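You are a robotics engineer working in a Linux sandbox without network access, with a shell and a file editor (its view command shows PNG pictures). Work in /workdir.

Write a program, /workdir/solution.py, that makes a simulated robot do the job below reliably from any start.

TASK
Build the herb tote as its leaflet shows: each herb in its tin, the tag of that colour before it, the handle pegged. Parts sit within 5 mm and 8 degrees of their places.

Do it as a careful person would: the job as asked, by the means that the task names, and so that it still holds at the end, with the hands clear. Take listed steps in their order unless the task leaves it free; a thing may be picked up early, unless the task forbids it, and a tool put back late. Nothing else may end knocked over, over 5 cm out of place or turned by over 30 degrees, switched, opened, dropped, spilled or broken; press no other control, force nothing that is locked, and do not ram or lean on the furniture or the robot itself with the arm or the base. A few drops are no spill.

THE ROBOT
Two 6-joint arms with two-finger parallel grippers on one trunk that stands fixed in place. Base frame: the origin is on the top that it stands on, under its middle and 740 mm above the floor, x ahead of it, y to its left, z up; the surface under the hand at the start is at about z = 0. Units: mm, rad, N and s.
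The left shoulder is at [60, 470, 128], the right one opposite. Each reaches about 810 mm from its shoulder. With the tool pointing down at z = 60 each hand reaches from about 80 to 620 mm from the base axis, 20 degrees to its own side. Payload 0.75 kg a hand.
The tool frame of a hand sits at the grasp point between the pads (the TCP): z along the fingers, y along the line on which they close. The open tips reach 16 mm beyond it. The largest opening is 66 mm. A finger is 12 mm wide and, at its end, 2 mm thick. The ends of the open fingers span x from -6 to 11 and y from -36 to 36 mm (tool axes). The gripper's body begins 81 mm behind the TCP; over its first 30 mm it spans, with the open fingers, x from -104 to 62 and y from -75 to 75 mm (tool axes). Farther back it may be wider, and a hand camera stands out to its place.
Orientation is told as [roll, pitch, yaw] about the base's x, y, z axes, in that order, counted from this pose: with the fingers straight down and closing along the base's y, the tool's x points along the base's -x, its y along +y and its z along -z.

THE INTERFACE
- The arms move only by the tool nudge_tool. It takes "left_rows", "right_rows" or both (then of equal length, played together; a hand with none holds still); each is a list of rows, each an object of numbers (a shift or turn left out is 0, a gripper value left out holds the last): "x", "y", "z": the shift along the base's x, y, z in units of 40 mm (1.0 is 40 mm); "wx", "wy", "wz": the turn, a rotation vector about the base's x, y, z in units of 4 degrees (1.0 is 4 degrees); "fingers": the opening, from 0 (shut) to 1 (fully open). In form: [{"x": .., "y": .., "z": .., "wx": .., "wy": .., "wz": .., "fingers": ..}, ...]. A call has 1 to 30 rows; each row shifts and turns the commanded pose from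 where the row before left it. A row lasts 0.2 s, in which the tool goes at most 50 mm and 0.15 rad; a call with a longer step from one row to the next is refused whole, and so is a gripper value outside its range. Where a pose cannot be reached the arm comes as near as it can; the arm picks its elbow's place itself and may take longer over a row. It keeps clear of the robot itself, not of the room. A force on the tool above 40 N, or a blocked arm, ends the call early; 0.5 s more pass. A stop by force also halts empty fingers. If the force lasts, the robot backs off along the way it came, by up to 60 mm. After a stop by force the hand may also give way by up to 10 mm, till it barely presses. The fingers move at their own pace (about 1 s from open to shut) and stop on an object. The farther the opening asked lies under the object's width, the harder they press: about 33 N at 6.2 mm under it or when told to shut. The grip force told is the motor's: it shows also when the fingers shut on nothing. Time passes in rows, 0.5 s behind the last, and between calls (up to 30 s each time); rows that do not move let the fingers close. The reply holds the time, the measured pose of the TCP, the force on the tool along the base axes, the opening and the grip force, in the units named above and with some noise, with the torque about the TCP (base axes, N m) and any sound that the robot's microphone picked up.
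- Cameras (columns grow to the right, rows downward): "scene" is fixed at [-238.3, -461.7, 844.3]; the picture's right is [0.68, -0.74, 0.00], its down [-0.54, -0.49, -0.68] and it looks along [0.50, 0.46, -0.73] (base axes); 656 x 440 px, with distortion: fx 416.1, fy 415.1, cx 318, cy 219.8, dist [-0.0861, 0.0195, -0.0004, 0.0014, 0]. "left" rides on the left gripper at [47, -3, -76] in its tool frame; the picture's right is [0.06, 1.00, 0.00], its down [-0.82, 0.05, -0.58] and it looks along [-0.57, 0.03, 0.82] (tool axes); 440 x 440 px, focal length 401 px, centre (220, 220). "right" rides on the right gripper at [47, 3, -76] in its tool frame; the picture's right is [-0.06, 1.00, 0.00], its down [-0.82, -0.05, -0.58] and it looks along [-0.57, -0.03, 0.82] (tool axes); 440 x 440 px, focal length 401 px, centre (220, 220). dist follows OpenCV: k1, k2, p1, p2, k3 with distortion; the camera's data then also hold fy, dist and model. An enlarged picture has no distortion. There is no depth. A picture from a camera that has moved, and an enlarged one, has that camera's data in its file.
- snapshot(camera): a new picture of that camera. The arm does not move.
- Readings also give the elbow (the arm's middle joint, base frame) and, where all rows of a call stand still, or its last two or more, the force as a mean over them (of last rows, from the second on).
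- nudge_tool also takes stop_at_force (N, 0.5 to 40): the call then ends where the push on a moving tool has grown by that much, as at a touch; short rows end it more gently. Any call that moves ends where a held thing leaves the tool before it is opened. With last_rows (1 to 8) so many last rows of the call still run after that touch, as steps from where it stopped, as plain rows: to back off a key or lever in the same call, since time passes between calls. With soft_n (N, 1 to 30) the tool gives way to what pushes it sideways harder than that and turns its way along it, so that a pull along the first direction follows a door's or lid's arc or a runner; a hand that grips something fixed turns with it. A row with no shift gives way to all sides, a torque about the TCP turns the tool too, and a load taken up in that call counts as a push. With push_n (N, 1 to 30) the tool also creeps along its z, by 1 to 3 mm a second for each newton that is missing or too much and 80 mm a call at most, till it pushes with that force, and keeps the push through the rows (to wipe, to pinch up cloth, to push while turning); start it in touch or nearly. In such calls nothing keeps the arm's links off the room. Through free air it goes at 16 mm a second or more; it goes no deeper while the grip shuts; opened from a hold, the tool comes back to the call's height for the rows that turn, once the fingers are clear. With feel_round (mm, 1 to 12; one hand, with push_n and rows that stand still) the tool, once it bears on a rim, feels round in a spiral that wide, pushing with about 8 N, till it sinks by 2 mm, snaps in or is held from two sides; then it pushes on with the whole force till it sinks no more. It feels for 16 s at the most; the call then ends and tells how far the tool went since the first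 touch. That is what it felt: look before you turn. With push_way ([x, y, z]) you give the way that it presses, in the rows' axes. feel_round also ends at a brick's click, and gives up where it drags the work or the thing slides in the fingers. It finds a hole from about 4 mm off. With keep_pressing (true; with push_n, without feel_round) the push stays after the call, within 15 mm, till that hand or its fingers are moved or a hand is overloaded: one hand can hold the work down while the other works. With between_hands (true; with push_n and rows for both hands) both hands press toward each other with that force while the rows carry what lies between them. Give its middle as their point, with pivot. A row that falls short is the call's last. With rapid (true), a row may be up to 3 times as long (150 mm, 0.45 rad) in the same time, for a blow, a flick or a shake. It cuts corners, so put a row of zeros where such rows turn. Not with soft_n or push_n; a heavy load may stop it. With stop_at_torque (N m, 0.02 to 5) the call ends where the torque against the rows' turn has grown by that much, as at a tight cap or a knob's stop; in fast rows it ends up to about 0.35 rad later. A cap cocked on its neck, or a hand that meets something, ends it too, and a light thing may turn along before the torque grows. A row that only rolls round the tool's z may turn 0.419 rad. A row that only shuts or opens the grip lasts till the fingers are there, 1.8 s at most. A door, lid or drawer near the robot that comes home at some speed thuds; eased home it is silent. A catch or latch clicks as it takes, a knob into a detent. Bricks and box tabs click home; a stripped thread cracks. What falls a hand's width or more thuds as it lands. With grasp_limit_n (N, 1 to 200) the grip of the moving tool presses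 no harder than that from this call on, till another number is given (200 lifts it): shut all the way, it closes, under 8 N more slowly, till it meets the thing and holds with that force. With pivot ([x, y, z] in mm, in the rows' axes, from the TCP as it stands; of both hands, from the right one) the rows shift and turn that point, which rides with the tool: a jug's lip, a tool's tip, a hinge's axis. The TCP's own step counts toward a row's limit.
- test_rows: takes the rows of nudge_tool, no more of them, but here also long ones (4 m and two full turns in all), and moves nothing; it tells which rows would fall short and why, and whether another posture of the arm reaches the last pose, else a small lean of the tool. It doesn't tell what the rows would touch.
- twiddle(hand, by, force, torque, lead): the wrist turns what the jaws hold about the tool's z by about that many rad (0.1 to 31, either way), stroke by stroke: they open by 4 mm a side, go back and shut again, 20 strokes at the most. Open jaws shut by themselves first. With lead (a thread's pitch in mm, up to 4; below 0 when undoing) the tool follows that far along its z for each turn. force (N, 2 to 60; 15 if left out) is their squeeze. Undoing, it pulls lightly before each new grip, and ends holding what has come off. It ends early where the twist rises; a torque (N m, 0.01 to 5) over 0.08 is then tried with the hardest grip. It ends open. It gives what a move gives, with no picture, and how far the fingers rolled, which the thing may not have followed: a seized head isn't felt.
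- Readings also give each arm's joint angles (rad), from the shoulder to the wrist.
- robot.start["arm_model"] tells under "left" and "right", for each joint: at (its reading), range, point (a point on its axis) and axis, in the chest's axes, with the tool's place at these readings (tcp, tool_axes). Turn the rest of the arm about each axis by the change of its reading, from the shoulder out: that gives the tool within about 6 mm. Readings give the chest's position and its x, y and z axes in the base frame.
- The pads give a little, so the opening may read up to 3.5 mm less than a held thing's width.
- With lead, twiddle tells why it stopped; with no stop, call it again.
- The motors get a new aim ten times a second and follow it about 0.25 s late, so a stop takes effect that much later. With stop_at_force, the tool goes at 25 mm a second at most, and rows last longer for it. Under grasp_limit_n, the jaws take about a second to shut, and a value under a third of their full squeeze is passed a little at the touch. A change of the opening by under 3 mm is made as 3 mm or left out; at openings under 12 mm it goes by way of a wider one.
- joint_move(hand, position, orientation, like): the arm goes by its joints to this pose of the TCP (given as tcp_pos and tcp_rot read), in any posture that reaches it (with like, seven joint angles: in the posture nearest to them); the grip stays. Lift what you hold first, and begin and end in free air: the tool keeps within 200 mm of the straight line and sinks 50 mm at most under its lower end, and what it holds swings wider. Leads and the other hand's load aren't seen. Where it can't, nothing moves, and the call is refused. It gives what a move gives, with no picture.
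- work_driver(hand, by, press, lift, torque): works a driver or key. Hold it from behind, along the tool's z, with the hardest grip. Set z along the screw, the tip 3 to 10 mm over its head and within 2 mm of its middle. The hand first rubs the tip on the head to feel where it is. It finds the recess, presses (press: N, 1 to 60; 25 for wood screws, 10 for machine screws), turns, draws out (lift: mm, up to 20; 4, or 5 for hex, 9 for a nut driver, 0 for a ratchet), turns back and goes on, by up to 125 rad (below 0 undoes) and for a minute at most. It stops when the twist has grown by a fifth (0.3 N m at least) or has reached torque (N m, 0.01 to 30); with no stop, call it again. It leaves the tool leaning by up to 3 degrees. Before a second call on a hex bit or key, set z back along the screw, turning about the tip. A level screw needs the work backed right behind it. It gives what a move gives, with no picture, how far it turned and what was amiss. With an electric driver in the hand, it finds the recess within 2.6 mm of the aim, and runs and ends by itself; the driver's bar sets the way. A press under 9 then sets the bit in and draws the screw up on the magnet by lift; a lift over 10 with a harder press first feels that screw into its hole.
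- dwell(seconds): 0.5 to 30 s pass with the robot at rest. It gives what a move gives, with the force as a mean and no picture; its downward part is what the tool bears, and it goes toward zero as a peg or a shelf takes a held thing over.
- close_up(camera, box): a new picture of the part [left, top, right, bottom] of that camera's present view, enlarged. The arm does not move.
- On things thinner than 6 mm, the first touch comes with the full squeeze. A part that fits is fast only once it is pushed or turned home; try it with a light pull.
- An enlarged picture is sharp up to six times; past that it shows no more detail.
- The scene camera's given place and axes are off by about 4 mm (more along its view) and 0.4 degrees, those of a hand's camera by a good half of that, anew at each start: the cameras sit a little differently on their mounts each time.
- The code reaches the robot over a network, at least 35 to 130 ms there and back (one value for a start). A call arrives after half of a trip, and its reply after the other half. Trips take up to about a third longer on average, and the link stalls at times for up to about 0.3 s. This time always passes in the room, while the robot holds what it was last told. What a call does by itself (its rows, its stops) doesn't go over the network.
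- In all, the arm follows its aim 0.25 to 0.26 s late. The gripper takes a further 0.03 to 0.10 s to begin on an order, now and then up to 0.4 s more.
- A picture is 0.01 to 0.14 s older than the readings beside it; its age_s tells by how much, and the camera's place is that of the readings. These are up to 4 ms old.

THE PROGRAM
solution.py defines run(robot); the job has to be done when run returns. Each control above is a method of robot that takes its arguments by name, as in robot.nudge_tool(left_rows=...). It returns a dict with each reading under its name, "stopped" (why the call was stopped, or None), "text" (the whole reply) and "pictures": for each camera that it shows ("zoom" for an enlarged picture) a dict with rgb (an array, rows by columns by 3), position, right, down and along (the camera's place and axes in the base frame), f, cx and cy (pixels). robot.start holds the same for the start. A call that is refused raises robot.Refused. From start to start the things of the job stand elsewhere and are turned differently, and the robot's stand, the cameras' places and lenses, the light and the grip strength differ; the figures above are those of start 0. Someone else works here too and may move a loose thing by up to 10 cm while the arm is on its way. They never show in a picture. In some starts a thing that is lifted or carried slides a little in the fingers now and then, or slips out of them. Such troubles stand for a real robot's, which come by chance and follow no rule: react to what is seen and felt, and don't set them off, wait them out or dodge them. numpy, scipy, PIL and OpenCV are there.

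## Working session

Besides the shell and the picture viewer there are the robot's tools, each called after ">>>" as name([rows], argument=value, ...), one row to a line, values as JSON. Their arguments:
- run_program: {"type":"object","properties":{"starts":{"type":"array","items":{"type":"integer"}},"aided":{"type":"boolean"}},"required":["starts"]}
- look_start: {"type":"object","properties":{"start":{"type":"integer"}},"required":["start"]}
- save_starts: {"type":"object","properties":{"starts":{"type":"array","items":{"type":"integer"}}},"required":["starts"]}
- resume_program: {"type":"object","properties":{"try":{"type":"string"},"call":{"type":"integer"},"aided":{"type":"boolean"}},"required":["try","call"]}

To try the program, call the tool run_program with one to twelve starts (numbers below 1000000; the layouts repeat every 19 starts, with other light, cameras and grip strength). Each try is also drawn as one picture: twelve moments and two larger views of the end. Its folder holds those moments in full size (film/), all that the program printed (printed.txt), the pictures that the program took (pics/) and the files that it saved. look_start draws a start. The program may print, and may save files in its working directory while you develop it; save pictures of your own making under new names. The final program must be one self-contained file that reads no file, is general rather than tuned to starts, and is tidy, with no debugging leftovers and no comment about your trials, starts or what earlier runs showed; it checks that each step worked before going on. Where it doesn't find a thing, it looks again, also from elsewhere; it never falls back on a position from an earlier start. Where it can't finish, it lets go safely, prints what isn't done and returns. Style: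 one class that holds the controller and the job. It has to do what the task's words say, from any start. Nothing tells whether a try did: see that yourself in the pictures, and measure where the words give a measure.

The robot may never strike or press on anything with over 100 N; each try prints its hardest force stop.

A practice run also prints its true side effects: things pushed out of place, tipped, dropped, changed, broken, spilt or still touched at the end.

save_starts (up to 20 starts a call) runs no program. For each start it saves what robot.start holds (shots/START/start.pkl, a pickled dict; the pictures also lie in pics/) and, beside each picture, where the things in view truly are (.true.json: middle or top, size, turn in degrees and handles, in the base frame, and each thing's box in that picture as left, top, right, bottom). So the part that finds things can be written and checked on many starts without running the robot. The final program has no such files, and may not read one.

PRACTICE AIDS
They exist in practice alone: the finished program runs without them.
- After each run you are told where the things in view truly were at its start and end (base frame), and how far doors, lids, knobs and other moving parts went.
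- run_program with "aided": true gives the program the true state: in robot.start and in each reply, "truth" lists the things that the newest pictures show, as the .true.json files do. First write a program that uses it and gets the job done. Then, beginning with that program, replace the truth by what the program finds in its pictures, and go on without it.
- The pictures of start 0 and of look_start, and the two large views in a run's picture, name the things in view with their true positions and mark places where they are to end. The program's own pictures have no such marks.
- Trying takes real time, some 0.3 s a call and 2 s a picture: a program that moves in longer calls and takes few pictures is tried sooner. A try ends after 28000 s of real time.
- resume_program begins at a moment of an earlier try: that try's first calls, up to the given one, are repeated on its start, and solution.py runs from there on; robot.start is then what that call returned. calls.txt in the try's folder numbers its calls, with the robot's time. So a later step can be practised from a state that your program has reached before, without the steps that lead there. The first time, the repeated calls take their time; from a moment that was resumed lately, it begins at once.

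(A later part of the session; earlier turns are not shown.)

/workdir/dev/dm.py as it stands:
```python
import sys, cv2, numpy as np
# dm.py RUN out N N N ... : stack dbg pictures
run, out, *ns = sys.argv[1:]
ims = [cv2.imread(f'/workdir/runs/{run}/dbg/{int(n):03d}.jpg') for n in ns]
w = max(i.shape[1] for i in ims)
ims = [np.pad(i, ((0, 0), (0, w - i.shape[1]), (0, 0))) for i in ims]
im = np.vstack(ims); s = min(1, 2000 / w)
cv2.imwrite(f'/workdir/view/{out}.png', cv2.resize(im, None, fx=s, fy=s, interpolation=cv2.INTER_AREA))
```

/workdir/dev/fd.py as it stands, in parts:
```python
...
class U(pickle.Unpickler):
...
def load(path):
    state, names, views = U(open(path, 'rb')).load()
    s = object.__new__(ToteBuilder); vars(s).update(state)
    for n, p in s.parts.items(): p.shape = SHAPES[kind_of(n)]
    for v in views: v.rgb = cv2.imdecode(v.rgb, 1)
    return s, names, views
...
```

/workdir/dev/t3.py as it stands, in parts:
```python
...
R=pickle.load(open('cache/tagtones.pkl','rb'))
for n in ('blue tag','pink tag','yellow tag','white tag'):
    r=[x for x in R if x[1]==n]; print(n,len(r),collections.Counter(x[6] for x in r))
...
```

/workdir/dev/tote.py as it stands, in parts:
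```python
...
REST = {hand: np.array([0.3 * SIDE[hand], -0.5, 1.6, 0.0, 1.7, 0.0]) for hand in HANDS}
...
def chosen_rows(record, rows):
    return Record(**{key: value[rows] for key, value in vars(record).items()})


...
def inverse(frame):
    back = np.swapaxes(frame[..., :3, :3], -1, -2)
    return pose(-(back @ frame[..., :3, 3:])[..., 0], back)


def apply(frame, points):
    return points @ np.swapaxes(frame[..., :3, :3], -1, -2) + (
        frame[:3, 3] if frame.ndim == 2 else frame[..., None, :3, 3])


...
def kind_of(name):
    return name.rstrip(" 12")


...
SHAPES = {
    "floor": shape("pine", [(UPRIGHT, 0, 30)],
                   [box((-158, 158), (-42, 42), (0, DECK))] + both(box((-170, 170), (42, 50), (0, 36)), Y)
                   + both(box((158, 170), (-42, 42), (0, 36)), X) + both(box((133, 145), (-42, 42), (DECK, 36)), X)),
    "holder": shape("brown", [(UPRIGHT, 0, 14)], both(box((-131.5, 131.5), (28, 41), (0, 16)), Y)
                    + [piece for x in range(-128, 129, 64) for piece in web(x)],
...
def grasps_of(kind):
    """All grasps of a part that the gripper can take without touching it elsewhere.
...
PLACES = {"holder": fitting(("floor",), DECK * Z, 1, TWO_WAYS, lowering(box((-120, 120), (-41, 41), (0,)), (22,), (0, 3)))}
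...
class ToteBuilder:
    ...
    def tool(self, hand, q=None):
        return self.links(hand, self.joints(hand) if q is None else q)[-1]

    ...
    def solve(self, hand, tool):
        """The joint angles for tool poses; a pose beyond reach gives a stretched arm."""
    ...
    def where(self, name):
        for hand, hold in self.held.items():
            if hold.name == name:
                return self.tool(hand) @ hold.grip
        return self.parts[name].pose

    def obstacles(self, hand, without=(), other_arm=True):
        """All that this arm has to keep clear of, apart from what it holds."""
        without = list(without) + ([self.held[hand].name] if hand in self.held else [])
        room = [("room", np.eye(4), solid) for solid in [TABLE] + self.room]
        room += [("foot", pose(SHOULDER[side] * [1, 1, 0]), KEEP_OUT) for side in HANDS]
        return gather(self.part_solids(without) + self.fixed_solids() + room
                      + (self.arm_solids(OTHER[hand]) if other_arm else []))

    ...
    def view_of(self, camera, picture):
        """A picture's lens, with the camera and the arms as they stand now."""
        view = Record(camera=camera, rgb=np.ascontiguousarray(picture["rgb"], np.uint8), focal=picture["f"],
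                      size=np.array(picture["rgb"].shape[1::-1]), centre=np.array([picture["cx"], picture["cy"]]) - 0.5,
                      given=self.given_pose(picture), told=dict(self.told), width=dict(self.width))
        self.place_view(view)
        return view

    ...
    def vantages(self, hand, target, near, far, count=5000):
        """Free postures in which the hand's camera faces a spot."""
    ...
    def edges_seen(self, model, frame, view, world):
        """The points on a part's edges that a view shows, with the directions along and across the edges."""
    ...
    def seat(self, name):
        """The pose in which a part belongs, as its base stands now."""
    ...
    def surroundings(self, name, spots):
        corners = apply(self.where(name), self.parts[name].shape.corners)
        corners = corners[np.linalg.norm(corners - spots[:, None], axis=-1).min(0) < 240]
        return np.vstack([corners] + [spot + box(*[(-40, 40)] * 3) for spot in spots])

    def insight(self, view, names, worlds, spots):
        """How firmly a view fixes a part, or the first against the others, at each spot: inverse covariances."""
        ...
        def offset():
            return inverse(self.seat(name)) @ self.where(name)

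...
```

View /workdir/view/a.png

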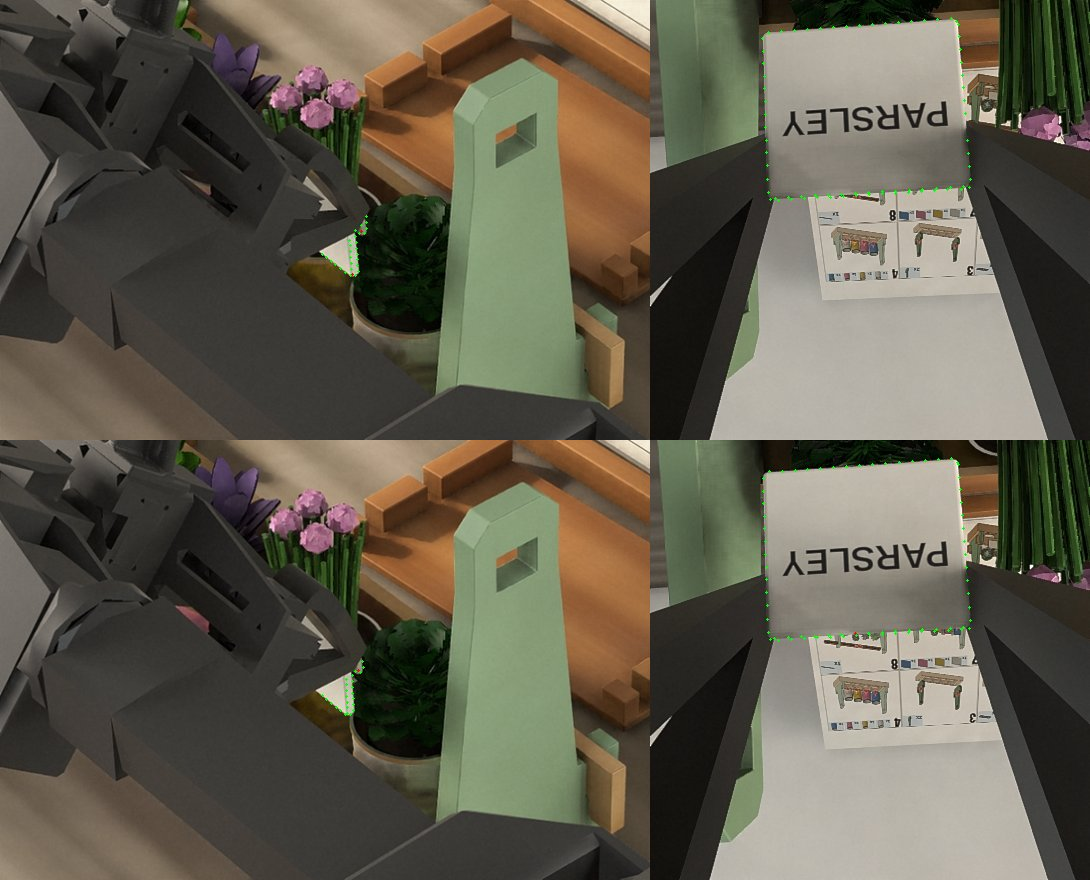

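```bash
cd /workdir/dev; grep CHECKP ../runs/032_start66/log.txt | tail -4; ls ../runs/032_start66/pics | sort -n | awk -F_ '$1>430 && $1<999' | head -0; cat > t1.py <<'E'
from fd import *
s=object.__new__(ToteBuilder); vars(s).update(U(open('/workdir/runs/032_start66/ck_yellow_tag.pkl','rb')).load())
for n,p in s.parts.items(): p.shape=SHAPES[kind_of(n)]
name='white tag'; g=grasps_of(name); k=np.argmin(np.abs(g.tool[:,:3,2]-(0,.8,-.6)).sum(1)+np.abs(apply(g.tool,np.array([[2.5,0,11]]))[:,0]-(0,-1.5,12)).sum(1)+(g.width!=44)+9*(g.tool[:,2,0]<0))
G=chosen_rows(g,k); print(G)
s.held['right']=Record(name=name,grip=inverse(G.tool),grasp=G,width=43); s.width['right']=43
T=s.seat(name)@PLACES[name].ways[0].moves[0]@G.tool; s.read['right']=s.solve('right',T)-s.offset['right']; s.read['left']=REST['left']; print(s.read['right'])
names=[name,'slat 2']; spots=apply(s.where(name),PLACES[name].ways[0].stages[0].spots)
region=s.surroundings(name,spots); centre, near = (region.min(0) + region.max(0)) / 2, np.clip(1.15 * np.linalg.norm(np.ptp(region, axis=0)), 180, 400); print(centre,near)
hand='left'
for rep in range(3):
  postures, lens = s.vantages(hand, centre, near, near + 170), s.view_of(hand, s.lens[hand]); print(len(postures))
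  worlds = [s.obstacles(hand, [n]) for n in names]; out=[]
  for eye in s.tool(hand, postures[:36]) @ s.mount[hand]:
    v=Record(**{**vars(lens), "pose": eye}); gain=s.insight(v,names,worlds,spots)
    out.append((round(float(np.sqrt(np.linalg.eigvalsh(np.linalg.inv(np.eye(3)/9+gain))[:,-1].mean())),2),[len(s.edges_seen(s.parts[n].shape,s.where(n),v,w)[0]) for n,w in zip(names,worlds)]))
  print(sorted(out)[:10])
E
OMP_NUM_THREADS=1 python3 t1.py
```

```text
1153  135  CHECKPOINT slat 2 1153
1291  143  CHECKPOINT blue tag 1291
1539  163  CHECKPOINT yellow tag 1539
1924  191  CHECKPOINT white tag 1924
namespace(tool=array([[  0. ,   1. ,   0. ,   0. ],
       [  0.6,   0. ,   0.8, -11.5],
       [  0.8,   0. ,  -0.6,  17.2],
       [  0. ,   0. ,   0. ,   1. ]]), width=np.float64(44.0), cost=np.float64(0.0), span=np.float64(44.0), depth=np.float64(0.0))
[ 1.6  0.8  0.8 -0.9  1.6 -1.6]
[221.2  81.8 147.7] 180.0
47
[(2.67, [81, 143]), (2.87, [135, 35]), (2.88, [131, 34]), (2.9, [119, 93]), (2.91, [123, 43]), (2.92, [44, 106]), (2.92, [69, 135]), (2.92, [117, 85]), (2.92, [126, 66]), (2.92, [132, 55])]
50
[(2.69, [119, 155]), (2.73, [69, 150]), (2.89, [126, 46]), (2.9, [117, 68]), (2.9, [119, 54]), (2.91, [115, 89]), (2.91, [122, 85]), (2.92, [120, 59]), (2.93, [44, 105]), (2.93, [118, 54])]
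47
[(2.9, [126, 61]), (2.91, [62, 87]), (2.91, [119, 33]), (2.91, [130, 30]), (2.92, [114, 92]), (2.93, [70, 85]), (2.93, [91, 102]), (2.93, [110, 143]), (2.93, [119, 43]), (2.93, [127, 84])]
```

```bash
cd /workdir; sed -n 518,720p runs/032_start70/log.txt | grep -v "settle\|fingers" | cut -c1-250
```

```text
1073  109  > locate blue tag
1087  110   find blue tag True [342.6 517.7  12.7] up [-0.  -0.8 -0.7]
1087  110  misfit blue tag = 474.45 2.36
1087  110  plan blue tag give 0 (7.2, ['left w44 k0.0 at[  0.  -2. -12.] z[0.  0.9 0.3]', 'right w3 k0 at[ 1. -2. 15.] z[-0.3  0.  -0.9]'])
1087  110  > pick blue tag left 
1091  111   fit#116 l [blue tag s0.69 n96 d[ 0.4  0.2 -0.6 -0.2  0.3  0.1]]
1093  111   fit#117 l [blue tag s0.72 n97 d[ 0.  -0.  -0.4 -0.1  0.1  0.2]]
1096  111   advance short 0.2 err [-0.4  0.6  0.2 -0.   0.2 -0.1] F [4.8 0.9 0. ] w 59.8
1098  111  > hand_over blue tag right  [387.6  -1.6 432. ]
1105  111   fit#118 slr [blue tag s0.72 n345 d[ 1.   0.7 -2.6 -0.5  0.2 -0.2]]
1111  111   fit#119 r [blue tag s0.68 n109 d[ 1.3  0.2 -0.3 -1.5 -0.2  0.1]]
1113  111   fit#120 r [blue tag s0.65 n110 d[ 0.1 -1.  -0.9 -1.9 -0.3  1.3]]
1118  111   advance short -0.4 err [-1.   0.6  0.1 -0.  -0.  -0. ] F [-4.6 -4.3 -1. ] w 18.5
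1120  111   > let_go left
1123  111  > put blue tag right
1136  112    fit#121 srll [blue tag s0.63 n322 d[-0.1  0.6 -1.4 -1.9  0.9 -1. ]] [slat 2 s0.46 n184 d[ 2.5 -0.6  1.2 -0.2 -0.2  0.2]] [floor s0.67 n169 d[-0.8 -0.8 -1.  -0.   0.  -0.1]]
1136  112    fit#122 srll [blue tag s0.64 n320 d[-0.3 -0.2 -0.3 -0.   0.   0.1]] [slat 2 s0.63 n179 d[ 0.3 -0.   1.   0.  -0.   0. ]] [floor s0.63 n164 d[ 0.3 -0.4 -0.7 -0.   0.  -0.1]]
1136  112   line_up blue tag = 5.09
1136  112   > insert blue tag right  0.40
1149  113     fit#123 slrlll [blue tag s0.61 n486 d[-0.3 -0.  -1.1 -0.1 -0.3  0.3]] [slat 2 s0.54 n224 d[-0.2 -0.4  0.8 -0.2 -0.1  0.2]] [floor s0.68 n243 d[ 0.7 -0.2 -2.1 -0.  -0.   0.1]]
1149  114     fit#124 slrlll [blue tag s0.61 n484 d[-0.   0.   0.   0.1  0.   0.1]] [slat 2 s0.54 n233 d[-0.2  0.  -0.1  0.  -0.   0.1]] [floor s0.68 n247 d[ 0.1 -0.  -0.2 -0.  -0.  -0. ]]
1149  114    line_up blue tag = 2.35
1154  114    peck [ 0.9 -2.2 -8.7] F [-0.4 -4.2  0.1]
1154  114    advance short -3.8 err [ 0.3  0.4 -3.8 -0.8  0.  -0.2] F [-0.4 -4.2  0.1] w 2.8
1157  114    fit#125 slr [blue tag s0.71 n183 d[-0.1 -0.6 -0.2 -1.6  0.2  0. ]] [slat 2 s0.66 n95 d[ 0.2 -0.4  0.3 -0.1  0.1 -0.5]] [floor s0.64 n115 d[ 0.5  0.2  0.4  0.  -0.   0.2]]
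1160  114    peck [ 0.2  0.3 -2.3] F [0.2 0.7 1.1]
1171  114    peck [-0.8  1.5 -6.1] F [-0.2 -3.8  0.4]
1171  114    advance short -1.0 err [ 0.1  0.4 -1.  -0.6  0.1 -0.3] F [-0.2 -3.8  0.4] w 2.8
1174  115    fit#126 slr [blue tag s0.64 n171 d[ 0.1  0.4 -0.2 -0.2 -0.4  0.6]] [slat 2 s0.64 n95 d[-0.3  0.1  0.6 -0.1 -0.  -0.3]] [floor s0.64 n118 d[ 0.4  0.1 -0.3 -0.  -0.   0.1]]
1176  115    advance short 5.3 err [-0.4  1.8  5.2  0.7 -0.3  0.3] F [-1.5 -4.3  6. ] w 2.8
1179  115    fit#127 slr [blue tag s0.71 n167 d[ 0.2 -0.3 -0.4  0.2  0.1 -0.5]] [slat 2 s0.58 n96 d[ 0.6  0.6 -1.2  0.1  0.  -0.1]] [floor s0.64 n111 d[ 0.6 -0.3  0.1  0.   0.  -0. ]]
1179  115    fit#128 slr [blue tag s0.72 n165 d[-0.2 -0.1 -0.6 -0.2  0.2  0.1]] [slat 2 s0.64 n90 d[ 0.1  0.   0.4  0.  -0.  -0.1]] [floor s0.63 n111 d[ 0.1 -0.  -0.3 -0.  -0.  -0.1]]
1179  115   < insert True
1179  115   > let_go right
1182  115  > is_home blue tag
1191  116   fit#129 slrlll [blue tag s0.69 n382 d[-0.5  1.9  0.2 -3.  -0.5  0.9]] [slat 2 s0.75 n246 d[-0.9 -0.5  1.4 -1.1  0.1 -0.5]] [floor s0.60 n170 d[-0.9  0.2 -0.1  0.  -0.  -0.1]]
1191  116   misfit blue tag = 2.30 0.04
1191  116  < is_home True
1191  116  CHECKPOINT blue tag 1191
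1191  116  > locate pink tag
1205  117   find pink tag True [166.1 359.5  11. ] up [ 0.  -0.7 -0.7]
1205  117  misfit pink tag = 343.79 3.07
1205  118  plan pink tag give 0 (6.9, ['left w44 k0.0 at[  0.  -2. -12.] z[0.  0.2 1. ]', 'right w3 k0 at[ 0. -2. 15.] z[-0.2  0.  -1. ]'])
1205  118  > pick pink tag left 
1209  118   fit#130 l [pink tag s0.85 n108 d[-0.3 -0.6 -0.5 -0.3  0.4  0. ]]
1211  118   fit#131 l [pink tag s0.83 n101 d[-0.1  0.1 -0.4  0.   0.1 -0.1]]
1215  118   advance short -0.4 err [ 0.1  0.1 -0.6  0.1  0.3 -0.2] F [ 0.6 -0.2  2.7] w 59.8
1217  118  > hand_over pink tag right  [355.8 -60.  330.5]
1221  118   fit#132 sl [pink tag s0.73 n168 d[ 0.1 -0.6  0.5 -0.3  0.3 -0.2]]
1224  118   fit#133 r [pink tag s0.60 n129 d[ 0.6 -0.5 -2.1 -1.9  0.7  1. ]]
1227  118   fit#134 r [pink tag s0.59 n116 d[-0.2 -0.5 -0.9 -2.1 -0.1  0.2]]
1234  118   advance short 0.7 err [ 1.1 -0.6  0.8  0.1  0.1 -0.1] F [-5.  -2.4 -2.6] w 18.9
1237  118   > let_go left
1240  118  > put pink tag right
1255  119    fit#135 srlll [pink tag s0.67 n443 d[-3.   0.9 -2.5  1.   0.2 -0.2]] [slat 2 s0.71 n231 d[ 0.9 -0.   0.  -0.4 -0.3  0.4]] [floor s0.55 n211 d[ 0.7 -0.4  1.9 -0.   0.   0.3]]
1255  120    fit#136 srlll [pink tag s0.70 n437 d[-0.3  0.2 -0.4  0.6 -0.3  0.4]] [slat 2 s0.71 n234 d[-0.4  0.1 -0.4 -0.  -0.   0. ]] [floor s0.56 n209 d[ 0.6 -0.2  0.8 -0.  -0.  -0.1]]
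1255  120   line_up pink tag = 4.55
1255  120   > insert pink tag right  0.40
1267  121     fit#137 slrlll [pink tag s0.63 n510 d[-0.   0.4  0.7 -0.3 -0.1  0.4]] [slat 2 s0.77 n206 d[-0.1  0.1  0.1 -0.1  0.   0. ]] [floor s0.67 n272 d[-0.1  0.   0.6  0.  -0.1  0. ]]
1267  121    line_up pink tag = 3.62
1274  121    peck [-0.7 -0.5 -6.6] F [-1.  -0.7  1.6]
1274  121    advance short -1.6 err [ 0.2 -0.  -1.6 -0.1  0.2 -0.2] F [-1.  -0.7  1.6] w 2.8
1277  121    fit#138 slr [pink tag s0.71 n227 d[ 0.2 -0.2 -0.3  0.3  0.4  0.1]] [slat 2 s0.78 n115 d[-0.2 -0.1  0.3  0.1 -0.3  0.1]] [floor s0.66 n162 d[ 0.3 -0.  -0.8 -0.  -0.1 -0. ]]
1282  121    peck [-0.6 -1.5 -7.1] F [-1.1 -3.6 -0.3]
1282  121    advance short -2.1 err [ 0.1  0.4 -2.2 -0.8  0.  -0.1] F [-1.1 -3.6 -0.3] w 2.8
1285  121    fit#139 slr [pink tag s0.71 n192 d[-0.  -0.   0.3 -0.   0.2  0.1]] [slat 2 s0.62 n69 d[-0.4  0.1  0.1  0.1 -0.  -0.2]] [floor s0.66 n160 d[ 0.2 -0.   0.3  0.   0.1 -0. ]]
1286  121    advance short -0.0 err [ 0.4 -1.9  0.1 -0.6 -0.2  0. ] F [1.1 9.8 1.1] w 2.8
1289  122    fit#140 slr [pink tag s0.73 n188 d[-0.3 -0.1  0.5  0.5 -0.1 -0.2]] [slat 2 s0.56 n59 d[-0.2  0.1 -0.2  0.  -0.1 -0.1]] [floor s0.67 n160 d[ 0.2  0.  -0.1  0.   0.1  0. ]]
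1289  122   < insert True
1289  122   > let_go right
1292  122  > is_home pink tag
1312  123   fit#141 slrlllrrr [pink tag s0.72 n858 d[ 0.2 -4.  -6.3  3.6 -0.1  0.2]] [slat 2 s0.32 n454 d[ 1.7  0.3 -0.3 -0.   0.4  0.1]] [floor s0.69 n796 d[ 0.3 -0.4  1.1  0.1  0.2  0.1]]
1312  124   fit#142 slrlllrrr [pink tag s0.73 n849 d[ 0.2 -0.4 -0.4 -0.1 -0.2 -0.1]] [slat 2 s0.77 n502 d[ 0.1  0.  -0.9  0.1  0.1 -0. ]] [floor s0.70 n781 d[ 0.1 -0.2  0.3 -0.   0.1 -0.1]]
1312  124   misfit pink tag = 4.42 0.04
1312  124  < is_home False
1312  124  TROUBLE pink tag it did not come to rest in its place
1312  124  > locate yellow tag
1325  126   find yellow tag True [145.7 238.   10.1] up [ 0.  -0.7 -0.7]
1325  126  misfit yellow tag = 285.73 2.89
1325  126  plan yellow tag give 0 (6.6, ['left w44 k0.0 at[  0.  -2. -12.] z[0.  0.8 0.6]', 'right w44 k0 at[ 0. -2. 12.] z[ 0.   0.2 -1. ]'])
1325  126  > pick yellow tag left 
1331  126   fit#143 l [yellow tag s0.87 n105 d[-0.8  0.8 -0.4  0.2  0.1  0.1]]
1334  126   fit#144 l [yellow tag s0.83 n106 d[-0.1 -0.1 -0.4 -0.1  0.1 -0. ]]
1337  126   advance short 0.2 err [-0.1 -0.9  0.2 -0.1 -0.2 -0.2] F [ 0.  -0.2  2.7] w 59.8
1339  126  > hand_over yellow tag right  [337.6  78.8 271.9]
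1346  127   fit#145 slr [yellow tag s0.72 n274 d[-0.4  1.5 -3.6  3.7  0.9  0.1]]
1350  127   fit#146 r [yellow tag s0.78 n84 d[ 2.   1.  -0.4 -0.4 -0.9  0.9]]
1353  127   fit#147 r [yellow tag s0.76 n80 d[ 0.1  0.1 -0.6 -0.2 -0.3 -0.3]]
1358  127   advance short -0.7 err [-0.7  0.  -1.8  0.1  0.   0.2] F [-3.8 -5.6 -0.4] w 59.5
1361  127   > let_go left
1364  127  > put yellow tag right
1377  128    fit#148 srlll [yellow tag s0.79 n309 d[-1.2 -0.2  0.3  0.8  0.3  0.1]] [slat 2 s0.75 n262 d[ 0.5 -1.1 -0.5 -0.   0.1 -0.1]] [floor s0.66 n167 d[-0.7  0.2 -0.  -0.   0.   0.1]]
1377  128   line_up yellow tag = 3.57
1377  128   > insert yellow tag right  0.40
1389  129     fit#149 slrlll [yellow tag s0.62 n323 d[-0.7  1.7  0.9  0.3  0.7 -0.1]] [slat 2 s0.77 n371 d[-0.9 -0.   0.6  0.3  0.3  0.2]] [floor s0.71 n334 d[-0.1 -0.3  0.2 -0.   0.  -0.2]]
1389  129    line_up yellow tag = 3.72
1391  129    peck [-0.3 -1.6 -7.3] F [-0.3 -2.1  1.3]
1391  129    advance short -2.3 err [-0.1  0.5 -2.3 -0.7 -0.2  0. ] F [-0.3 -2.1  1.3] w 42.7
1394  129    fit#150 slr [yellow tag s0.79 n105 d[ 1.2  0.1 -1.2 -0.3 -0.4  0.3]] [slat 2 s0.83 n88 d[ 0.1  0.   0.2 -0.1 -0.1  0.1]] [floor s0.74 n171 d[ 0.3  0.1 -0.   0.   0.   0. ]]
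1397  129    peck [ 1.4 -1.  -6.3] F [ 0.2 -1.8  1.1]
1397  129    advance short -1.3 err [-0.2  0.4 -1.3 -0.6 -0.4  0.4] F [ 0.2 -1.8  1.1] w 42.7
1400  129    fit#151 slr [yellow tag s0.78 n104 d[ 0.2 -0.   0.  -0.2  0.1 -0.3]] [slat 2 s0.83 n76 d[0.2 0.2 0.2 0.  0.  0.1]] [floor s0.73 n174 d[0.1 0.1 0.  0.  0.  0. ]]
1401  129    advance short 0.2 err [-0.3 -0.4  0.2 -0.2  0.1 -0.2] F [0.7 8.  0.3] w 42.7
1404  130    fit#152 slr [yellow tag s0.77 n102 d[ 0.   0.  -0.1  0.2 -0.   0.2]] [slat 2 s0.83 n76 d[-0.   0.1  0.2  0.  -0.1  0. ]] [floor s0.75 n180 d[0.1 0.3 0.1 0.  0.  0. ]]
1404  130   < insert True
1404  130   > let_go right
1407  130  > is_home yellow tag
1428  131   fit#153 slrrrrlll [yellow tag s0.74 n880 d[-0.5 -1.9 -0.1 -0.1 -2.8 -0.2]] [slat 2 s0.77 n368 d[ 0.1 -0.1 -1.2  0.1  0.1 -0.1]] [floor s0.73 n498 d[-0.5  1.  -0.2 -0.   0.2 -0.1]]
1428  131   misfit yellow tag = 2.21 0.05
1428  131  < is_home True
1428  131  CHECKPOINT yellow tag 1428
1428  131  > locate white tag
1439  133   find white tag True [462.6 523.8  11.8] up [-0.  -0.7  0.7]
1439  133  misfit white tag = 705.16 1.15
1439  134  plan white tag give 0 (11.9, ['left w44 k0.0 at[ 0. -2. 12.] z[ 0.   0.5 -0.9]', 'right w44 k0 at[  0.  -2. -12.] z[0. 0. 1.]', 'left w3 k0 at[-1. -2. 15.] z[ 0.3  0.  -0.9]'])
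1439  134  > pick white tag left 
1443  134   fit#154 l [white tag s0.80 n97 d[-1.4  1.1  0.9  0.8  0.6 -0.1]]
1446  134   fit#155 l [white tag s0.72 n95 d[-0.1  0.1  0.1  0.   0.4  0.4]]
1451  134   advance short -0.6 err [-0.3  0.3 -0.5 -0.1 -0.   0.1] F [ 0.5 -0.5  1.6] w 59.8
1453  134  > hand_over white tag right  [344.7  60.4 298.8]
1457  135   fit#156 sl [white tag s0.57 n213 d[ 0.1  0.   1.5 -1.4 -0.9  0.6]]
1462  135   fit#157 r [white tag s0.50 n110 d[ 1.3  0.  -0.3 -1.6 -0.6 -0.9]]
1466  135   fit#158 r [white tag s0.44 n106 d[ 0.5 -0.4  0.2 -0.1 -0.4  0.8]]
1471  135   advance short 0.8 err [-0.4 -1.  -0.1  0.1 -0.   0.2] F [-4.4 -5.3 -0.3] w 59.8
1474  135   > let_go left
1477  135  > hand_over white tag left  [370.2  81.5 392.3]
1486  135   fit#159 srl [white tag s0.52 n267 d[-0.9  0.5 -3.   0.9  0.3  0.4]]
1486  135   fit#160 srl [white tag s0.56 n258 d[-0.   0.  -0.4 -0.1 -0.  -0.3]]
1490  135   fit#161 l [white tag s0.58 n108 d[-0.5 -0.7  2.1 -0.1 -1.3  2.4]]
1493  136   fit#162 l [white tag s0.54 n107 d[-1.  -0.8  0.1  0.4 -0.3  2.5]]
1501  136   advance short 2.2 err [ 4.2  3.8  1.  -0.2 -0.4  0.7] F [0.4 3.2 3.1] w 18.9
1504  136  plan white tag give 0 (6.5, ['right w44 k0 at[ 2. -1. -8.] z[ 0.1 -0.   1. ]', 'left w3 k0 at[-1. -2. 15.] z[ 0.3  0.  -0.9]'])
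1504  136  > hand_over white tag left  [409.4  -0.2 355.4]
```

```bash
cd /workdir; sed -n 720,956p runs/032_start70/log.txt | grep -v "settle\|fingers" | cut -c1-215 | sed 's/\[floor.*//' 
```

```text
1504  136  > hand_over white tag left  [409.4  -0.2 355.4]
1512  136   fit#163 srl [white tag s0.62 n279 d[ 0.9  2.5  1.4 -0.4  3.2 -3.3]]
1519  136   fit#164 l [white tag s0.61 n109 d[-0.5 -0.1 -0.1 -1.1 -1.1  1.3]]
1523  136   fit#165 l [white tag s0.57 n109 d[-0.5 -0.6  0.2  0.6 -1.   0.2]]
1528  136   advance short 0.9 err [ 1.   0.4  1.6 -0.1 -0.3  0.2] F [ 0.7 -0.2  2.5] w 19.6
1532  136   > let_go right
1535  136  > put white tag left
1548  137    fit#166 slrrr [white tag s0.54 n553 d[ 0.  -1.  -1.6  3.2  1.   0. ]] [slat 2 s0.70 n163 d[-1.   0.7 -0.3  0.   0.1 -0. ]] 
1548  138   line_up white tag = 4.38
1548  138   > insert white tag left  0.40
1559  138     fit#167 slrrrr [white tag s0.54 n592 d[-0.8  0.  -1.   0.1 -0.6  0.2]] [slat 2 s0.73 n210 d[ 0.1  0.   0.2 -0.   0.3 -0.1]] 
1559  139    line_up white tag = 2.89
1563  139    peck [-0.5  0.6 -0.3] F [-1.2  8.4  5.3]
1566  139    peck [-1.2 -1.1 -0.3] F [-1.6  5.9  4.9]
1571  139    peck [-0.6 -3.1 -0.2] F [-1.5  7.7  5.9]
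1575  139    peck [-0.6 -1.1 -0.2] F [-0.7  3.2  3.2]
1580  139    peck [ 0.3  0.4 -0.5] F [-2.   8.2  5. ]
1580  139   < insert False
1580  139   > insert white tag left  0.60
1592  140     fit#168 slrrrr [white tag s0.58 n539 d[-0.9  0.3  3.5  0.7 -1.2 -0.3]] [slat 2 s0.72 n253 d[ 0.3  0.1  0.4  0.1 -0.   0.1]] 
1592  141     fit#169 slrrrr [white tag s0.58 n541 d[-0.2  0.   1.8  0.2 -0.7 -0.6]] [slat 2 s0.72 n253 d[ 0.1  0.1 -0.1  0.  -0.   0. ]] 
1592  141    line_up white tag = 12.03
1604  142     fit#170 slrrrr [white tag s0.64 n471 d[ 1.2 -0.4 -0.2 -0.5  1.2  0.1]] [slat 2 s0.74 n218 d[-0.8 -0.8  0.1 -0.   0.  -0. ]] 
1604  142    line_up white tag = 4.58
1615  142    peck [ 0.2  0.9 -8.1] F [-1.5  8.  -1. ]
1615  142    advance short -3.1 err [-0.3 -0.3 -3.1  0.5 -0.6 -0.3] F [-1.5  8.  -1. ] w 2.8
1618  142    fit#171 slr [white tag s0.61 n224 d[ 0.3  0.3 -2.2 -0.6  0.7  0.1]] [slat 2 s0.74 n114 d[ 0.7 -0.4  0.6 -0.1 -0.   0.1]] 
1621  142    peck [-0.3 -0.4 -5.8] F [-0.7  7.6 -0.3]
1621  142    advance short -0.7 err [ 0.1 -0.5 -0.7  0.7  0.1  0. ] F [-0.7  7.6 -0.3] w 2.8
1624  142    fit#172 slr [white tag s0.61 n221 d[ 0.3  0.2 -0.4  0.8 -0.2  0.2]] [slat 2 s0.73 n113 d[ 0.1  0.2 -0.   0.1  0.1  0.1]] 
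1625  142    advance short 7.9 err [-0.3 -2.   7.9 -1.  -0.1 -0.2] F [ 1.1 -8.5  2.5] w 2.8
1628  143    fit#173 slr [white tag s0.62 n237 d[-0.  -0.1 -0.3 -0.5  0.1 -0.1]] [slat 2 s0.74 n112 d[ 0.1 -0.5 -0.2 -0.  -0.  -0. ]] 
1628  143   < insert False
1628  143   > insert white tag left  0.80
1639  144     fit#174 slrrrr [white tag s0.57 n532 d[-0.2  0.5  0.9  0.7 -1.4  0.1]] [slat 2 s0.75 n267 d[-0.2  0.3 -0.1  0.1 -0.1 -0. ]] 
1639  144    line_up white tag = 8.48
1652  145     fit#175 slrrrr [white tag s0.65 n398 d[ 0.  -1.2  0.6 -0.4  0.4 -0.9]] [slat 2 s0.78 n161 d[ 0.4  0.2  0.1 -0.   0.1  0.1]] 
1652  145    line_up white tag = 4.38
1654  145    peck [ 0.3 -1.   0.7] F [-0.2  3.4  8.7]
1657  145    peck [ 1.  -0.4  0.9] F [-0.6  2.1  8.7]
1665  145    peck [ 0.5 -0.4  1.1] F [-2.1  7.7  6. ]
1669  145    peck [ 0.3 -1.3  1. ] F [-1.4  9.1  8.2]
1679  145    peck [ 0.3 -2.8  1.1] F [-0.5  3.8  4.9]
1679  145   < insert False
1679  145   > insert white tag left  1
1692  146     fit#176 slrrrr [white tag s0.55 n545 d[ 0.2  0.9  0.3  0.8 -1.6  0.1]] [slat 2 s0.75 n263 d[-0.2 -0.1  0.8  0.1  0.  -0. ]] 
1692  147     fit#177 slrrrr [white tag s0.56 n546 d[-0.1 -0.3  0.9  0.1 -0.5 -0.3]] [slat 2 s0.76 n258 d[-0.   0.1 -0.   0.  -0.   0. ]] 
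1692  147    line_up white tag = 10.02
1702  147     fit#178 slrrrr [white tag s0.63 n508 d[ 0.4 -0.3  0.9 -0.4  1.2  0.1]] [slat 2 s0.77 n268 d[ 0.2 -0.2 -0.7 -0.1  0.  -0.1]] 
1702  148    line_up white tag = 1.86
1706  148    peck [1.2 0.7 2. ] F [0.5 8.2 7.4]
1710  148    peck [-0.5 -0.6  2. ] F [-1.8  9.7  7.8]
1714  148    peck [-1.   0.6 -8.3] F [ 0.1 -0.6  1.6]
1714  148    advance short -3.1 err [ 0.4 -0.4 -3.1  0.8  0.5 -0.7] F [ 0.1 -0.6  1.6] w 2.8
1717  148    fit#179 slr [white tag s0.61 n251 d[-0.5  0.3 -0.1 -0.4 -0.3  0.3]] [slat 2 s0.71 n112 d[-0.1  0.  -0.4 -0.1  0.1  0.1]] 
1722  148    peck [ 0.8 -0.8 -3.9] F [-0.7  3.5  3.7]
1723  148    advance short 1.1 err [ 0.1 -1.7  1.1 -0.4 -0.   0.1] F [0.2 0.2 5.7] w 2.8
1726  148    fit#180 slr [white tag s0.62 n241 d[-0.2  0.4 -2.1  1.1  0.8  0. ]] [slat 2 s0.73 n102 d[-0.2 -0.3  0.  -0.1  0.  -0.1]] 
1727  148    advance short 8.0 err [-0.7 -2.2  8.  -1.  -0.2 -0.2] F [ 1.5 -8.2  3.7] w 2.8
1730  148    fit#181 slr [white tag s0.62 n249 d[ 0.1 -0.1 -0.1  0.1 -0.   0. ]] [slat 2 s0.72 n100 d[-0.1 -0.1 -0.1 -0.  -0.1 -0. ]] 
1730  148   < insert False
1730  148   > insert white tag left  1.30
1740  149     fit#182 slrrrr [white tag s0.58 n599 d[-0.3 -0.1 -1.3 -0.5 -0.5 -0.4]] [slat 2 s0.76 n194 d[ 0.1  0.1  0.2  0.1  0.2 -0. ]] 
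1740  150     fit#183 slrrrr [white tag s0.59 n600 d[ 0.  -0.4  0.6 -0.2 -0.  -0.3]] [slat 2 s0.73 n195 d[ 0.   0.  -0.2  0.   0.  -0. ]] 
1740  150    line_up white tag = 2.57
1749  150    peck [ 1.2 -0.7 -1.5] F [-0.4  4.7  5.3]
1753  150    peck [-0.5 -1.2 -1.9] F [-1.   3.8  3.2]
1764  150    peck [-0.8  0.3 -1.6] F [-1.1  7.5  3.7]
1770  150    peck [-0.5 -0.3 -1.8] F [-0.9  2.4  6.4]
1777  150    peck [ 0.2 -0.2 -2. ] F [-1.4  3.9  2.9]
1777  150   < insert False
1777  150   > insert white tag left  1
1787  151     fit#184 slrrrr [white tag s0.55 n584 d[ 0.3 -0.4 -0.1 -0.  -0.3  0.2]] [slat 2 s0.74 n233 d[ 0.1 -0.2 -0.1 -0.   0.1 -0. ]] 
1787  151    line_up white tag = 4.17
1790  151    peck [ 0.2  0.6 -2.3] F [-1.8  4.6  5.2]
1793  151    peck [-0.2 -0.8 -5.5] F [-0.7  4.1  1.5]
1793  151    advance short -0.5 err [ 0.  -0.2 -0.5  0.3  0.1 -0.1] F [-0.7  4.1  1.5] w 2.8
1796  151    fit#185 slr [white tag s0.58 n296 d[-0.1 -0.2  1.6 -0.9  0.4  0.1]] [slat 2 s0.76 n141 d[-0.3 -0.1 -0.6 -0.1 -0.   0. ]] 
1800  151    peck [ 0.2  0.5 -6.1] F [-0.9  4.   3.5]
1800  151    advance short -1.1 err [-0.1 -0.2 -1.1  0.4 -0.2 -0.1] F [-0.9  4.   3.5] w 2.8
1803  151    fit#186 slr [white tag s0.60 n273 d[ 0.   0.3 -0.   0.5  0.5  0.5]] [slat 2 s0.74 n143 d[ 0.1  0.  -0.2 -0.1 -0.1  0. ]] 
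1804  151    advance short 7.7 err [-0.4 -1.6  7.7 -0.7 -0.2  0.1] F [ 1.1 -7.6  3.4] w 2.8
1807  152    fit#187 slr [white tag s0.61 n279 d[ 0.1  0.2  0.2 -0.3  0.1  0.2]] [slat 2 s0.72 n145 d[ 0.1 -0.3 -0.1 -0.1 -0.1  0. ]] 
1807  152   < insert False
1809  152  TROUBLE white tag it would not go in
1809  153  plan white tag give 0 (4.6, ['left w3 k0 at[-3. -2. 17.] z[ 0.4  0.  -0.9]', 'right w44 k0 at[  0.  -2. -12.] z[0.  0.9 0.3]'])
1809  153  > set_down white tag 
1809  153   > hand_over white tag right  [323.1  39.9 261.8]
1813  153    fit#188 sl [white tag s0.69 n195 d[ 0.7  0.2  0.3  0.  -0.5 -0.4]]
1819  153    fit#189 r [white tag s0.56 n78 d[ 2.3 -0.9 -1.   1.6 -2.9 -0.1]]
1822  153    fit#190 r [white tag s0.50 n89 d[ 2.9  1.1  0.9  1.5 -1.1  0.7]]
1827  154    advance short 0.2 err [-1.7  0.4 -1.1 -0.2  0.1 -0.1] F [-2.4 -5.5 -1.2] w 59.8
1830  154    > let_go left
1839  154   fit#191 sr [white tag s0.57 n97 d[ 1.   0.  -1.3  0.5 -4.3  0.2]]
1843  154   advance short 2.6 err [ 0.8  0.8  2.6  0.1 -0.2  0.1] F [ 0.1  0.2 16.8] w 42.7
1843  154   > let_go right
1846  154  > locate pink tag
1851  154   fit#192 sl [pink tag s0.73 n181 d[ 0.6 -0.9  0.  -0.3  3.6 -0.1]]
1851  154  misfit pink tag = 4.12 0.01
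1851  155  plan pink tag give 0 (3.3, ['right w3 k0.0 at[ 0. -2. 15.] z[-0.2  0.  -1. ]'])
1851  155  > pick pink tag right 
1858  155   fit#193 r [pink tag s0.81 n114 d[ 1.2 -0.4 -0.2  0.1  0.3  0.9]]
1861  155   fit#194 r [pink tag s0.77 n117 d[-0.4  0.   0.1 -0.2  0.7  0.4]]
1867  155   advance short -0.6 err [ 0.1 -0.1 -0.6 -0.1 -0.1  0. ] F [0.1 1.4 3.1] w 19.2
1869  155  > put pink tag right
1881  156    fit#195 srlll [pink tag s0.70 n503 d[-0.5 -0.9 -0.1  0.4  0.4 -0.8]] [slat 2 s0.67 n143 d[ 0.6  0.   1.1  0.2 -0.   0.2]] 
1881  156   line_up pink tag = 2.63
1881  156   > insert pink tag right  0.40
1894  157     fit#196 slrlll [pink tag s0.68 n528 d[-0.4  1.3 -1.4 -0.1  0.   0.2]] [slat 2 s0.70 n209 d[ 0.5 -0.3  0.4  0.1  0.  -0.1]] 
1894  157    line_up pink tag = 2.28
1900  157    peck [-0.5 -1.4 -7.4] F [-0.2  1.   2.1]
1900  157    advance short -2.3 err [ 0.3  0.4 -2.3 -0.6  0.4 -0. ] F [-0.2  1.   2.1] w 2.8
1903  157    fit#197 slr [pink tag s0.65 n253 d[ 0.2 -0.9  0.5 -1.   0.7  0.3]] [slat 2 s0.67 n110 d[-0.1 -0.   0.2 -0.  -0.1  0. ]] 
1905  157    peck [ 0.2  0.3 -9. ] F [0.  0.  1.2]
1905  157    advance short -4.0 err [ 0.1  0.5 -4.  -0.8  0.1  0.1] F [0.  0.  1.2] w 2.8
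1908  158    fit#198 slr [pink tag s0.72 n235 d[ 0.7  0.   0.3  0.4 -0.5 -0.2]] [slat 2 s0.68 n74 d[ 0.1 -0.3 -0.1  0.1  0.   0. ]] 
1908  158    advance short 0.9 err [-0.5  0.4  0.9 -0.4 -0.7 -0.1] F 0 w 2.8
1911  158    fit#199 slr [pink tag s0.72 n245 d[ 0.1  0.1  0.   0.7 -0.  -0. ]] [slat 2 s0.72 n80 d[ 0.  -0.1  0.1  0.1  0.1 -0. ]] 
1911  158   < insert True
1911  158   > let_go right
1914  158  > is_home pink tag
1937  159   fit#200 slrlllrrr [pink tag s0.72 n895 d[ 0.   0.3 -0.1 -0.1 -1.3 -0.4]] [slat 2 s0.71 n335 d[ 0.  -0.3 -1.   0.1 -0.1  0. ]] 
1937  159   misfit pink tag = 1.08 0.02
1937  159  < is_home True
1937  159  CHECKPOINT pink tag 1937
1937  159  > locate white tag
1950  161   find white tag True [ 138.3 -281.8    8.7] up [-0.  -0.7 -0.7]
1950  161  misfit white tag = 194.92 2.45
1950  163  plan white tag give 0 (11.9, ['right w44 k0.0 at[  0.  -2. -12.] z[0.  0.5 0.9]', 'left w3 k0 at[16. -2. 13.] z[ 0.5  0.  -0.9]'])
1950  163  > pick white tag right 
1954  163   fit#201 r [white tag s0.83 n96 d[ 0.7  0.5 -0.2  0.1  0.5  0.3]]
1956  163   fit#202 r [white tag s0.79 n84 d[-0.3  0.2  0.3  0.  -0.  -0.1]]
1961  163   advance short -0.4 err [-1.3 -0.  -0.6 -0.1 -0.   0.3] F [0.2 1.2 2.8] w 59.5
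1964  163  > hand_over white tag left  [ 205.2 -106.1  312.3]
1970  164   fit#203 srl [white tag s0.75 n189 d[-1.   0.  -0.8  0.1 -0.2  0.8]]
1975  164   fit#204 l [white tag s0.78 n92 d[-2.1  1.   1.8  0.8 -1.4  0.1]]
1980  164   fit#205 l [white tag s0.76 n91 d[-0.6  0.1  0.7 -1.   1.8 -1.5]]
1984  164   advance short 0.8 err [ 1.2 -0.3 -0.8 -0.1 -0.1  0.1] F [ 5.5 -8.3 -1. ] w 18.5
1988  164   > let_go right
1991  164  > put white tag left
2004  165    fit#206 slrrr [white tag s0.66 n579 d[-0.2 -0.4 -2.   0.   0.2 -0.3]] [slat 2 s0.69 n122 d[ 0.   1.2  1.  -0.1  0.1 -0.2]] 
2004  165   line_up white tag = 3.67
2004  165   > insert white tag left  0.40
2017  166     fit#207 slrrrr [white tag s0.65 n413 d[-0.5  0.7  2.4  0.3 -0.2 -0.2]] [slat 2 s0.71 n207 d[-0.5  0.  -0.   0.   0.1  0.1]] 
2017  166    line_up white tag = 2.46
2019  166    peck [-0.2  0.7 -9. ] F [-0.2  3.9  0.1]
2019  166    advance short -4.1 err [ 0.1 -0.3 -4.1  0.6  0.2  0. ] F [-0.2  3.9  0.1] w 2.8
2022  166    fit#208 slr [white tag s0.69 n187 d[-0.2 -0.2 -1.   0.6  0.8  0.5]] [slat 2 s0.75 n82 d[ 0.1  0.4 -0.1 -0.1 -0.   0.1]] 
2028  166    peck [-0.4  0.7 -5.8] F [-0.1 -1.6  2.3]
2028  166    advance short -1.0 err [-0.4 -0.4 -1.   0.6 -0.7  0.1] F [-0.1 -1.6  2.3] w 2.8
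2031  166    fit#209 slr [white tag s0.71 n181 d[-0.1  0.   0.2 -0.6 -0.  -0. ]] [slat 2 s0.74 n82 d[-0.3 -0.1 -0.4 -0.1 -0.1 -0. ]] 
2032  166    advance short -1.1 err [-0.4 -0.2 -1.1 -0.1 -0.  -0.1] F [-0.8  1.6  1.2] w 2.8
2035  167    fit#210 slr [white tag s0.69 n175 d[-0.   0.3  0.3  0.1 -0.4 -0.2]] [slat 2 s0.73 n82 d[-0.4 -0.2 -0.2 -0.  -0.   0. ]] 
2035  167   < insert True
2035  167   > let_go left
2038  167  > is_home white tag
2048  168   fit#211 slrrrr [white tag s0.72 n446 d[ 0.   1.5  0.5 -0.  -0.6 -0.2]] [slat 2 s0.77 n255 d[-0.2 -0.4  0.   0.1  0.1 -0.1]] 
2048  168   misfit white tag = 2.06 0.01
2048  168  < is_home True
2048  168  CHECKPOINT white tag 2048
2048  168  > locate handle
2055  168   fit#212 srl [handle s0.71 n620 d[-0.8 -0.4  0.9  0.1 -0.1  0.1]]
```

```bash
cd /workdir; sed -n 1120,1200p runs/032_start70/log.txt | grep -v "settle" | cut -c1-215 | sed 's/\[floor.*//' 
```

```text
2343  209  > is_home handle
2352  210   fit#249 slrrr [handle s0.69 n645 d[-0.2 -0.3  0.1 -0.  -0.1 -0.1]] [board 1 s0.74 n243 d[ 0.7 -0.2 -0.5  0.1  0.5 -0. ]] [board 2 s0.72 n495 d[-0.8 -0.2 -1.4  0.2  0.1 -0.1]] 
2352  211   misfit handle = 0.55 0.02
2352  211  < is_home True
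2352  211  FINAL
2352  211  > is_home blue tag
2362  212   fit#250 srlll [blue tag s0.42 n345 d[ 1.1 -2.   0.   4.  -0.  -1. ]] [slat 2 s0.79 n186 d[ 0.3  0.  -0.6  0.1  0.  -0.1]] 
2362  213   fit#251 srlll [blue tag s0.45 n363 d[ 0.2 -0.4  0.2  0.7  0.   0.4]] [slat 2 s0.79 n188 d[ 0.1  0.  -0.2  0.   0.  -0. ]] 
2362  213   misfit blue tag = 18.09 0.06
2362  213  < is_home False
2362  213  > is_home pink tag
2383  215   fit#252 slrlllrrr [pink tag s0.74 n837 d[-0.3  1.8 -0.3  0.6 -1.2  0.5]] [slat 2 s0.79 n390 d[ 0.5 -0.  -1.2  0.1  0.2  0.1]] 
2383  215   misfit pink tag = 0.91 0.05
2383  215  < is_home True
2383  215  > is_home yellow tag
2403  217   fit#253 srrrlll [yellow tag s0.75 n722 d[ 1.1 -0.9  0.5 -0.2  4.  -0.1]] [slat 2 s0.80 n361 d[-0.6  0.   1.   0.  -0.2  0. ]] 
2403  217   misfit yellow tag = 2.21 0.02
2403  217  < is_home True
2403  217  > is_home white tag
2412  218   fit#254 srrr [white tag s0.75 n364 d[ 0.3  0.4  0.4  0.1 -0.4 -0.2]] [slat 2 s0.76 n280 d[ 0.2  0.5 -0.3  0.1  0.   0. ]] 
2412  218   misfit white tag = 2.05 0.02
2412  218  < is_home True
2412  218  > is_home peg 1
2418  218   fit#255 sll [peg 1 s0.82 n106 d[ 3.1 -0.3 -0.3  0.   0.   0. ]] [handle s0.63 n265 d[-0.5 -1.9  0.2  0.1 -0.  -0.1]] 
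2418  219   misfit peg 1 = 0.61 0.02
2418  219  < is_home True
2418  219  > is_home peg 2
2422  219   fit#256 sr [peg 2 s0.76 n91 d[ 0.   0.1  2.3 -1.   0.6  0. ]] [handle s0.72 n197 d[ 0.6  2.6 -0.  -0.3  0.1 -0. ]] 
2422  219   misfit peg 2 = 0.45 0.01
2422  219  < is_home True
2422  219  > locate blue tag
2428  220   fit#257 slrl [blue tag s0.52 n305 d[ 0.1  0.2  2.3  1.   2.6 -0.6]]
2428  220  misfit blue tag = 20.52 0.01
2428  220  plan blue tag give 0 (1.9, ['left w44 k0.0 at[ 0. -2. 12.] z[ 0.   0.8 -0.6]'])
2428  220  > pick blue tag left 
2429  220   fingers left 60.0 -> 59.5 0.1
2436  221   fit#258 l [blue tag s0.58 n89 d[ 0.2 -0.3 -0.7  1.1  1.  -0.4]]
2439  221   fit#259 l [blue tag s0.55 n87 d[ 0.7 -0.  -1.1 -0.2  3.6  1.2]]
2444  221   advance short 0.8 err [-1.2 -0.1 -0.2 -0.1  0.  -0.1] F [-0.5 -0.5  2.8] w 59.5
2447  221   fingers left 0.0 -> 0.0 20.0
2448  221   fingers left 60.0 -> 60.2 0.0
2449  221  TROUBLE blue tag the fingers missed it
2449  221  > locate blue tag
2455  221   fit#260 sll [blue tag s0.47 n300 d[ 0.6 -0.1 -1.   1.5  1.8  0. ]]
2455  221   fit#261 sll [blue tag s0.50 n290 d[ 0.1  0.  -0.2 -0.1  0.1  0.1]]
2455  221  misfit blue tag = 16.77 0.04
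2455  222  plan blue tag give 0 (2.1, ['left w44 k0.0 at[ 0. -1. 12.] z[ 0.   0.5 -0.9]'])
2455  222  > pick blue tag left 
2456  222   fingers left 60.0 -> 59.8 0.1
2460  222   fit#262 l [blue tag s0.65 n77 d[ 0.7 -1.   1.2  1.3  0.3  1.1]]
2462  222   fit#263 l [blue tag s0.63 n73 d[-0.1  0.2  0.   0.3 -2.2  1. ]]
2469  222   advance short 0.9 err [ 1.4 -0.5  1.9 -0.2 -0.  -0.2] F [-1.1 -5.7 -0.7] w 59.8
2472  222   fingers left 0.0 -> 0.0 26.2
2473  222   fingers left 60.0 -> 60.2 0.0
2474  222  TROUBLE blue tag the fingers missed it
2474  222  > locate blue tag
2480  223   fit#264 sll [blue tag s0.45 n268 d[-0.4  0.1  0.5 -0.4  0.6 -1.4]]
2480  223  misfit blue tag = 18.46 0.05
2480  223  plan blue tag give 0 (4.9, ['left w44 k0.0 at[ 0. -2. 12.] z[ 0.   0.3 -0.9]'])
2480  223  > pick blue tag left 
2481  223   fingers left 60.0 -> 59.8 0.0
2486  223   fit#265 l [blue tag s0.62 n80 d[-2.2  0.3  0.1 -0.1  0.4 -1.5]]
2490  223   fit#266 l [blue tag s0.65 n103 d[ 0.3 -0.1  0.   0.3  1.6 -0.4]]
2494  224   advance short -0.8 err [ 0.5  1.5 -0.6  0.5  0.1  0.2] F [-0.5  0.5  1.6] w 59.8
2497  224   fingers left 0.0 -> 0.0 25.7
2498  224   fingers left 60.0 -> 59.5 0.1
2499  224  TROUBLE blue tag the fingers missed it
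2499  224  > locate blue tag
2505  224   fit#267 sll [blue tag s0.47 n265 d[-0.6  0.8  0.7 -3.1 -1.9 -1.1]]
```

```bash
cd /workdir; python3 dev/dm.py 032_start70 a 129 250 257 259 263
```

```text
(no output)
```

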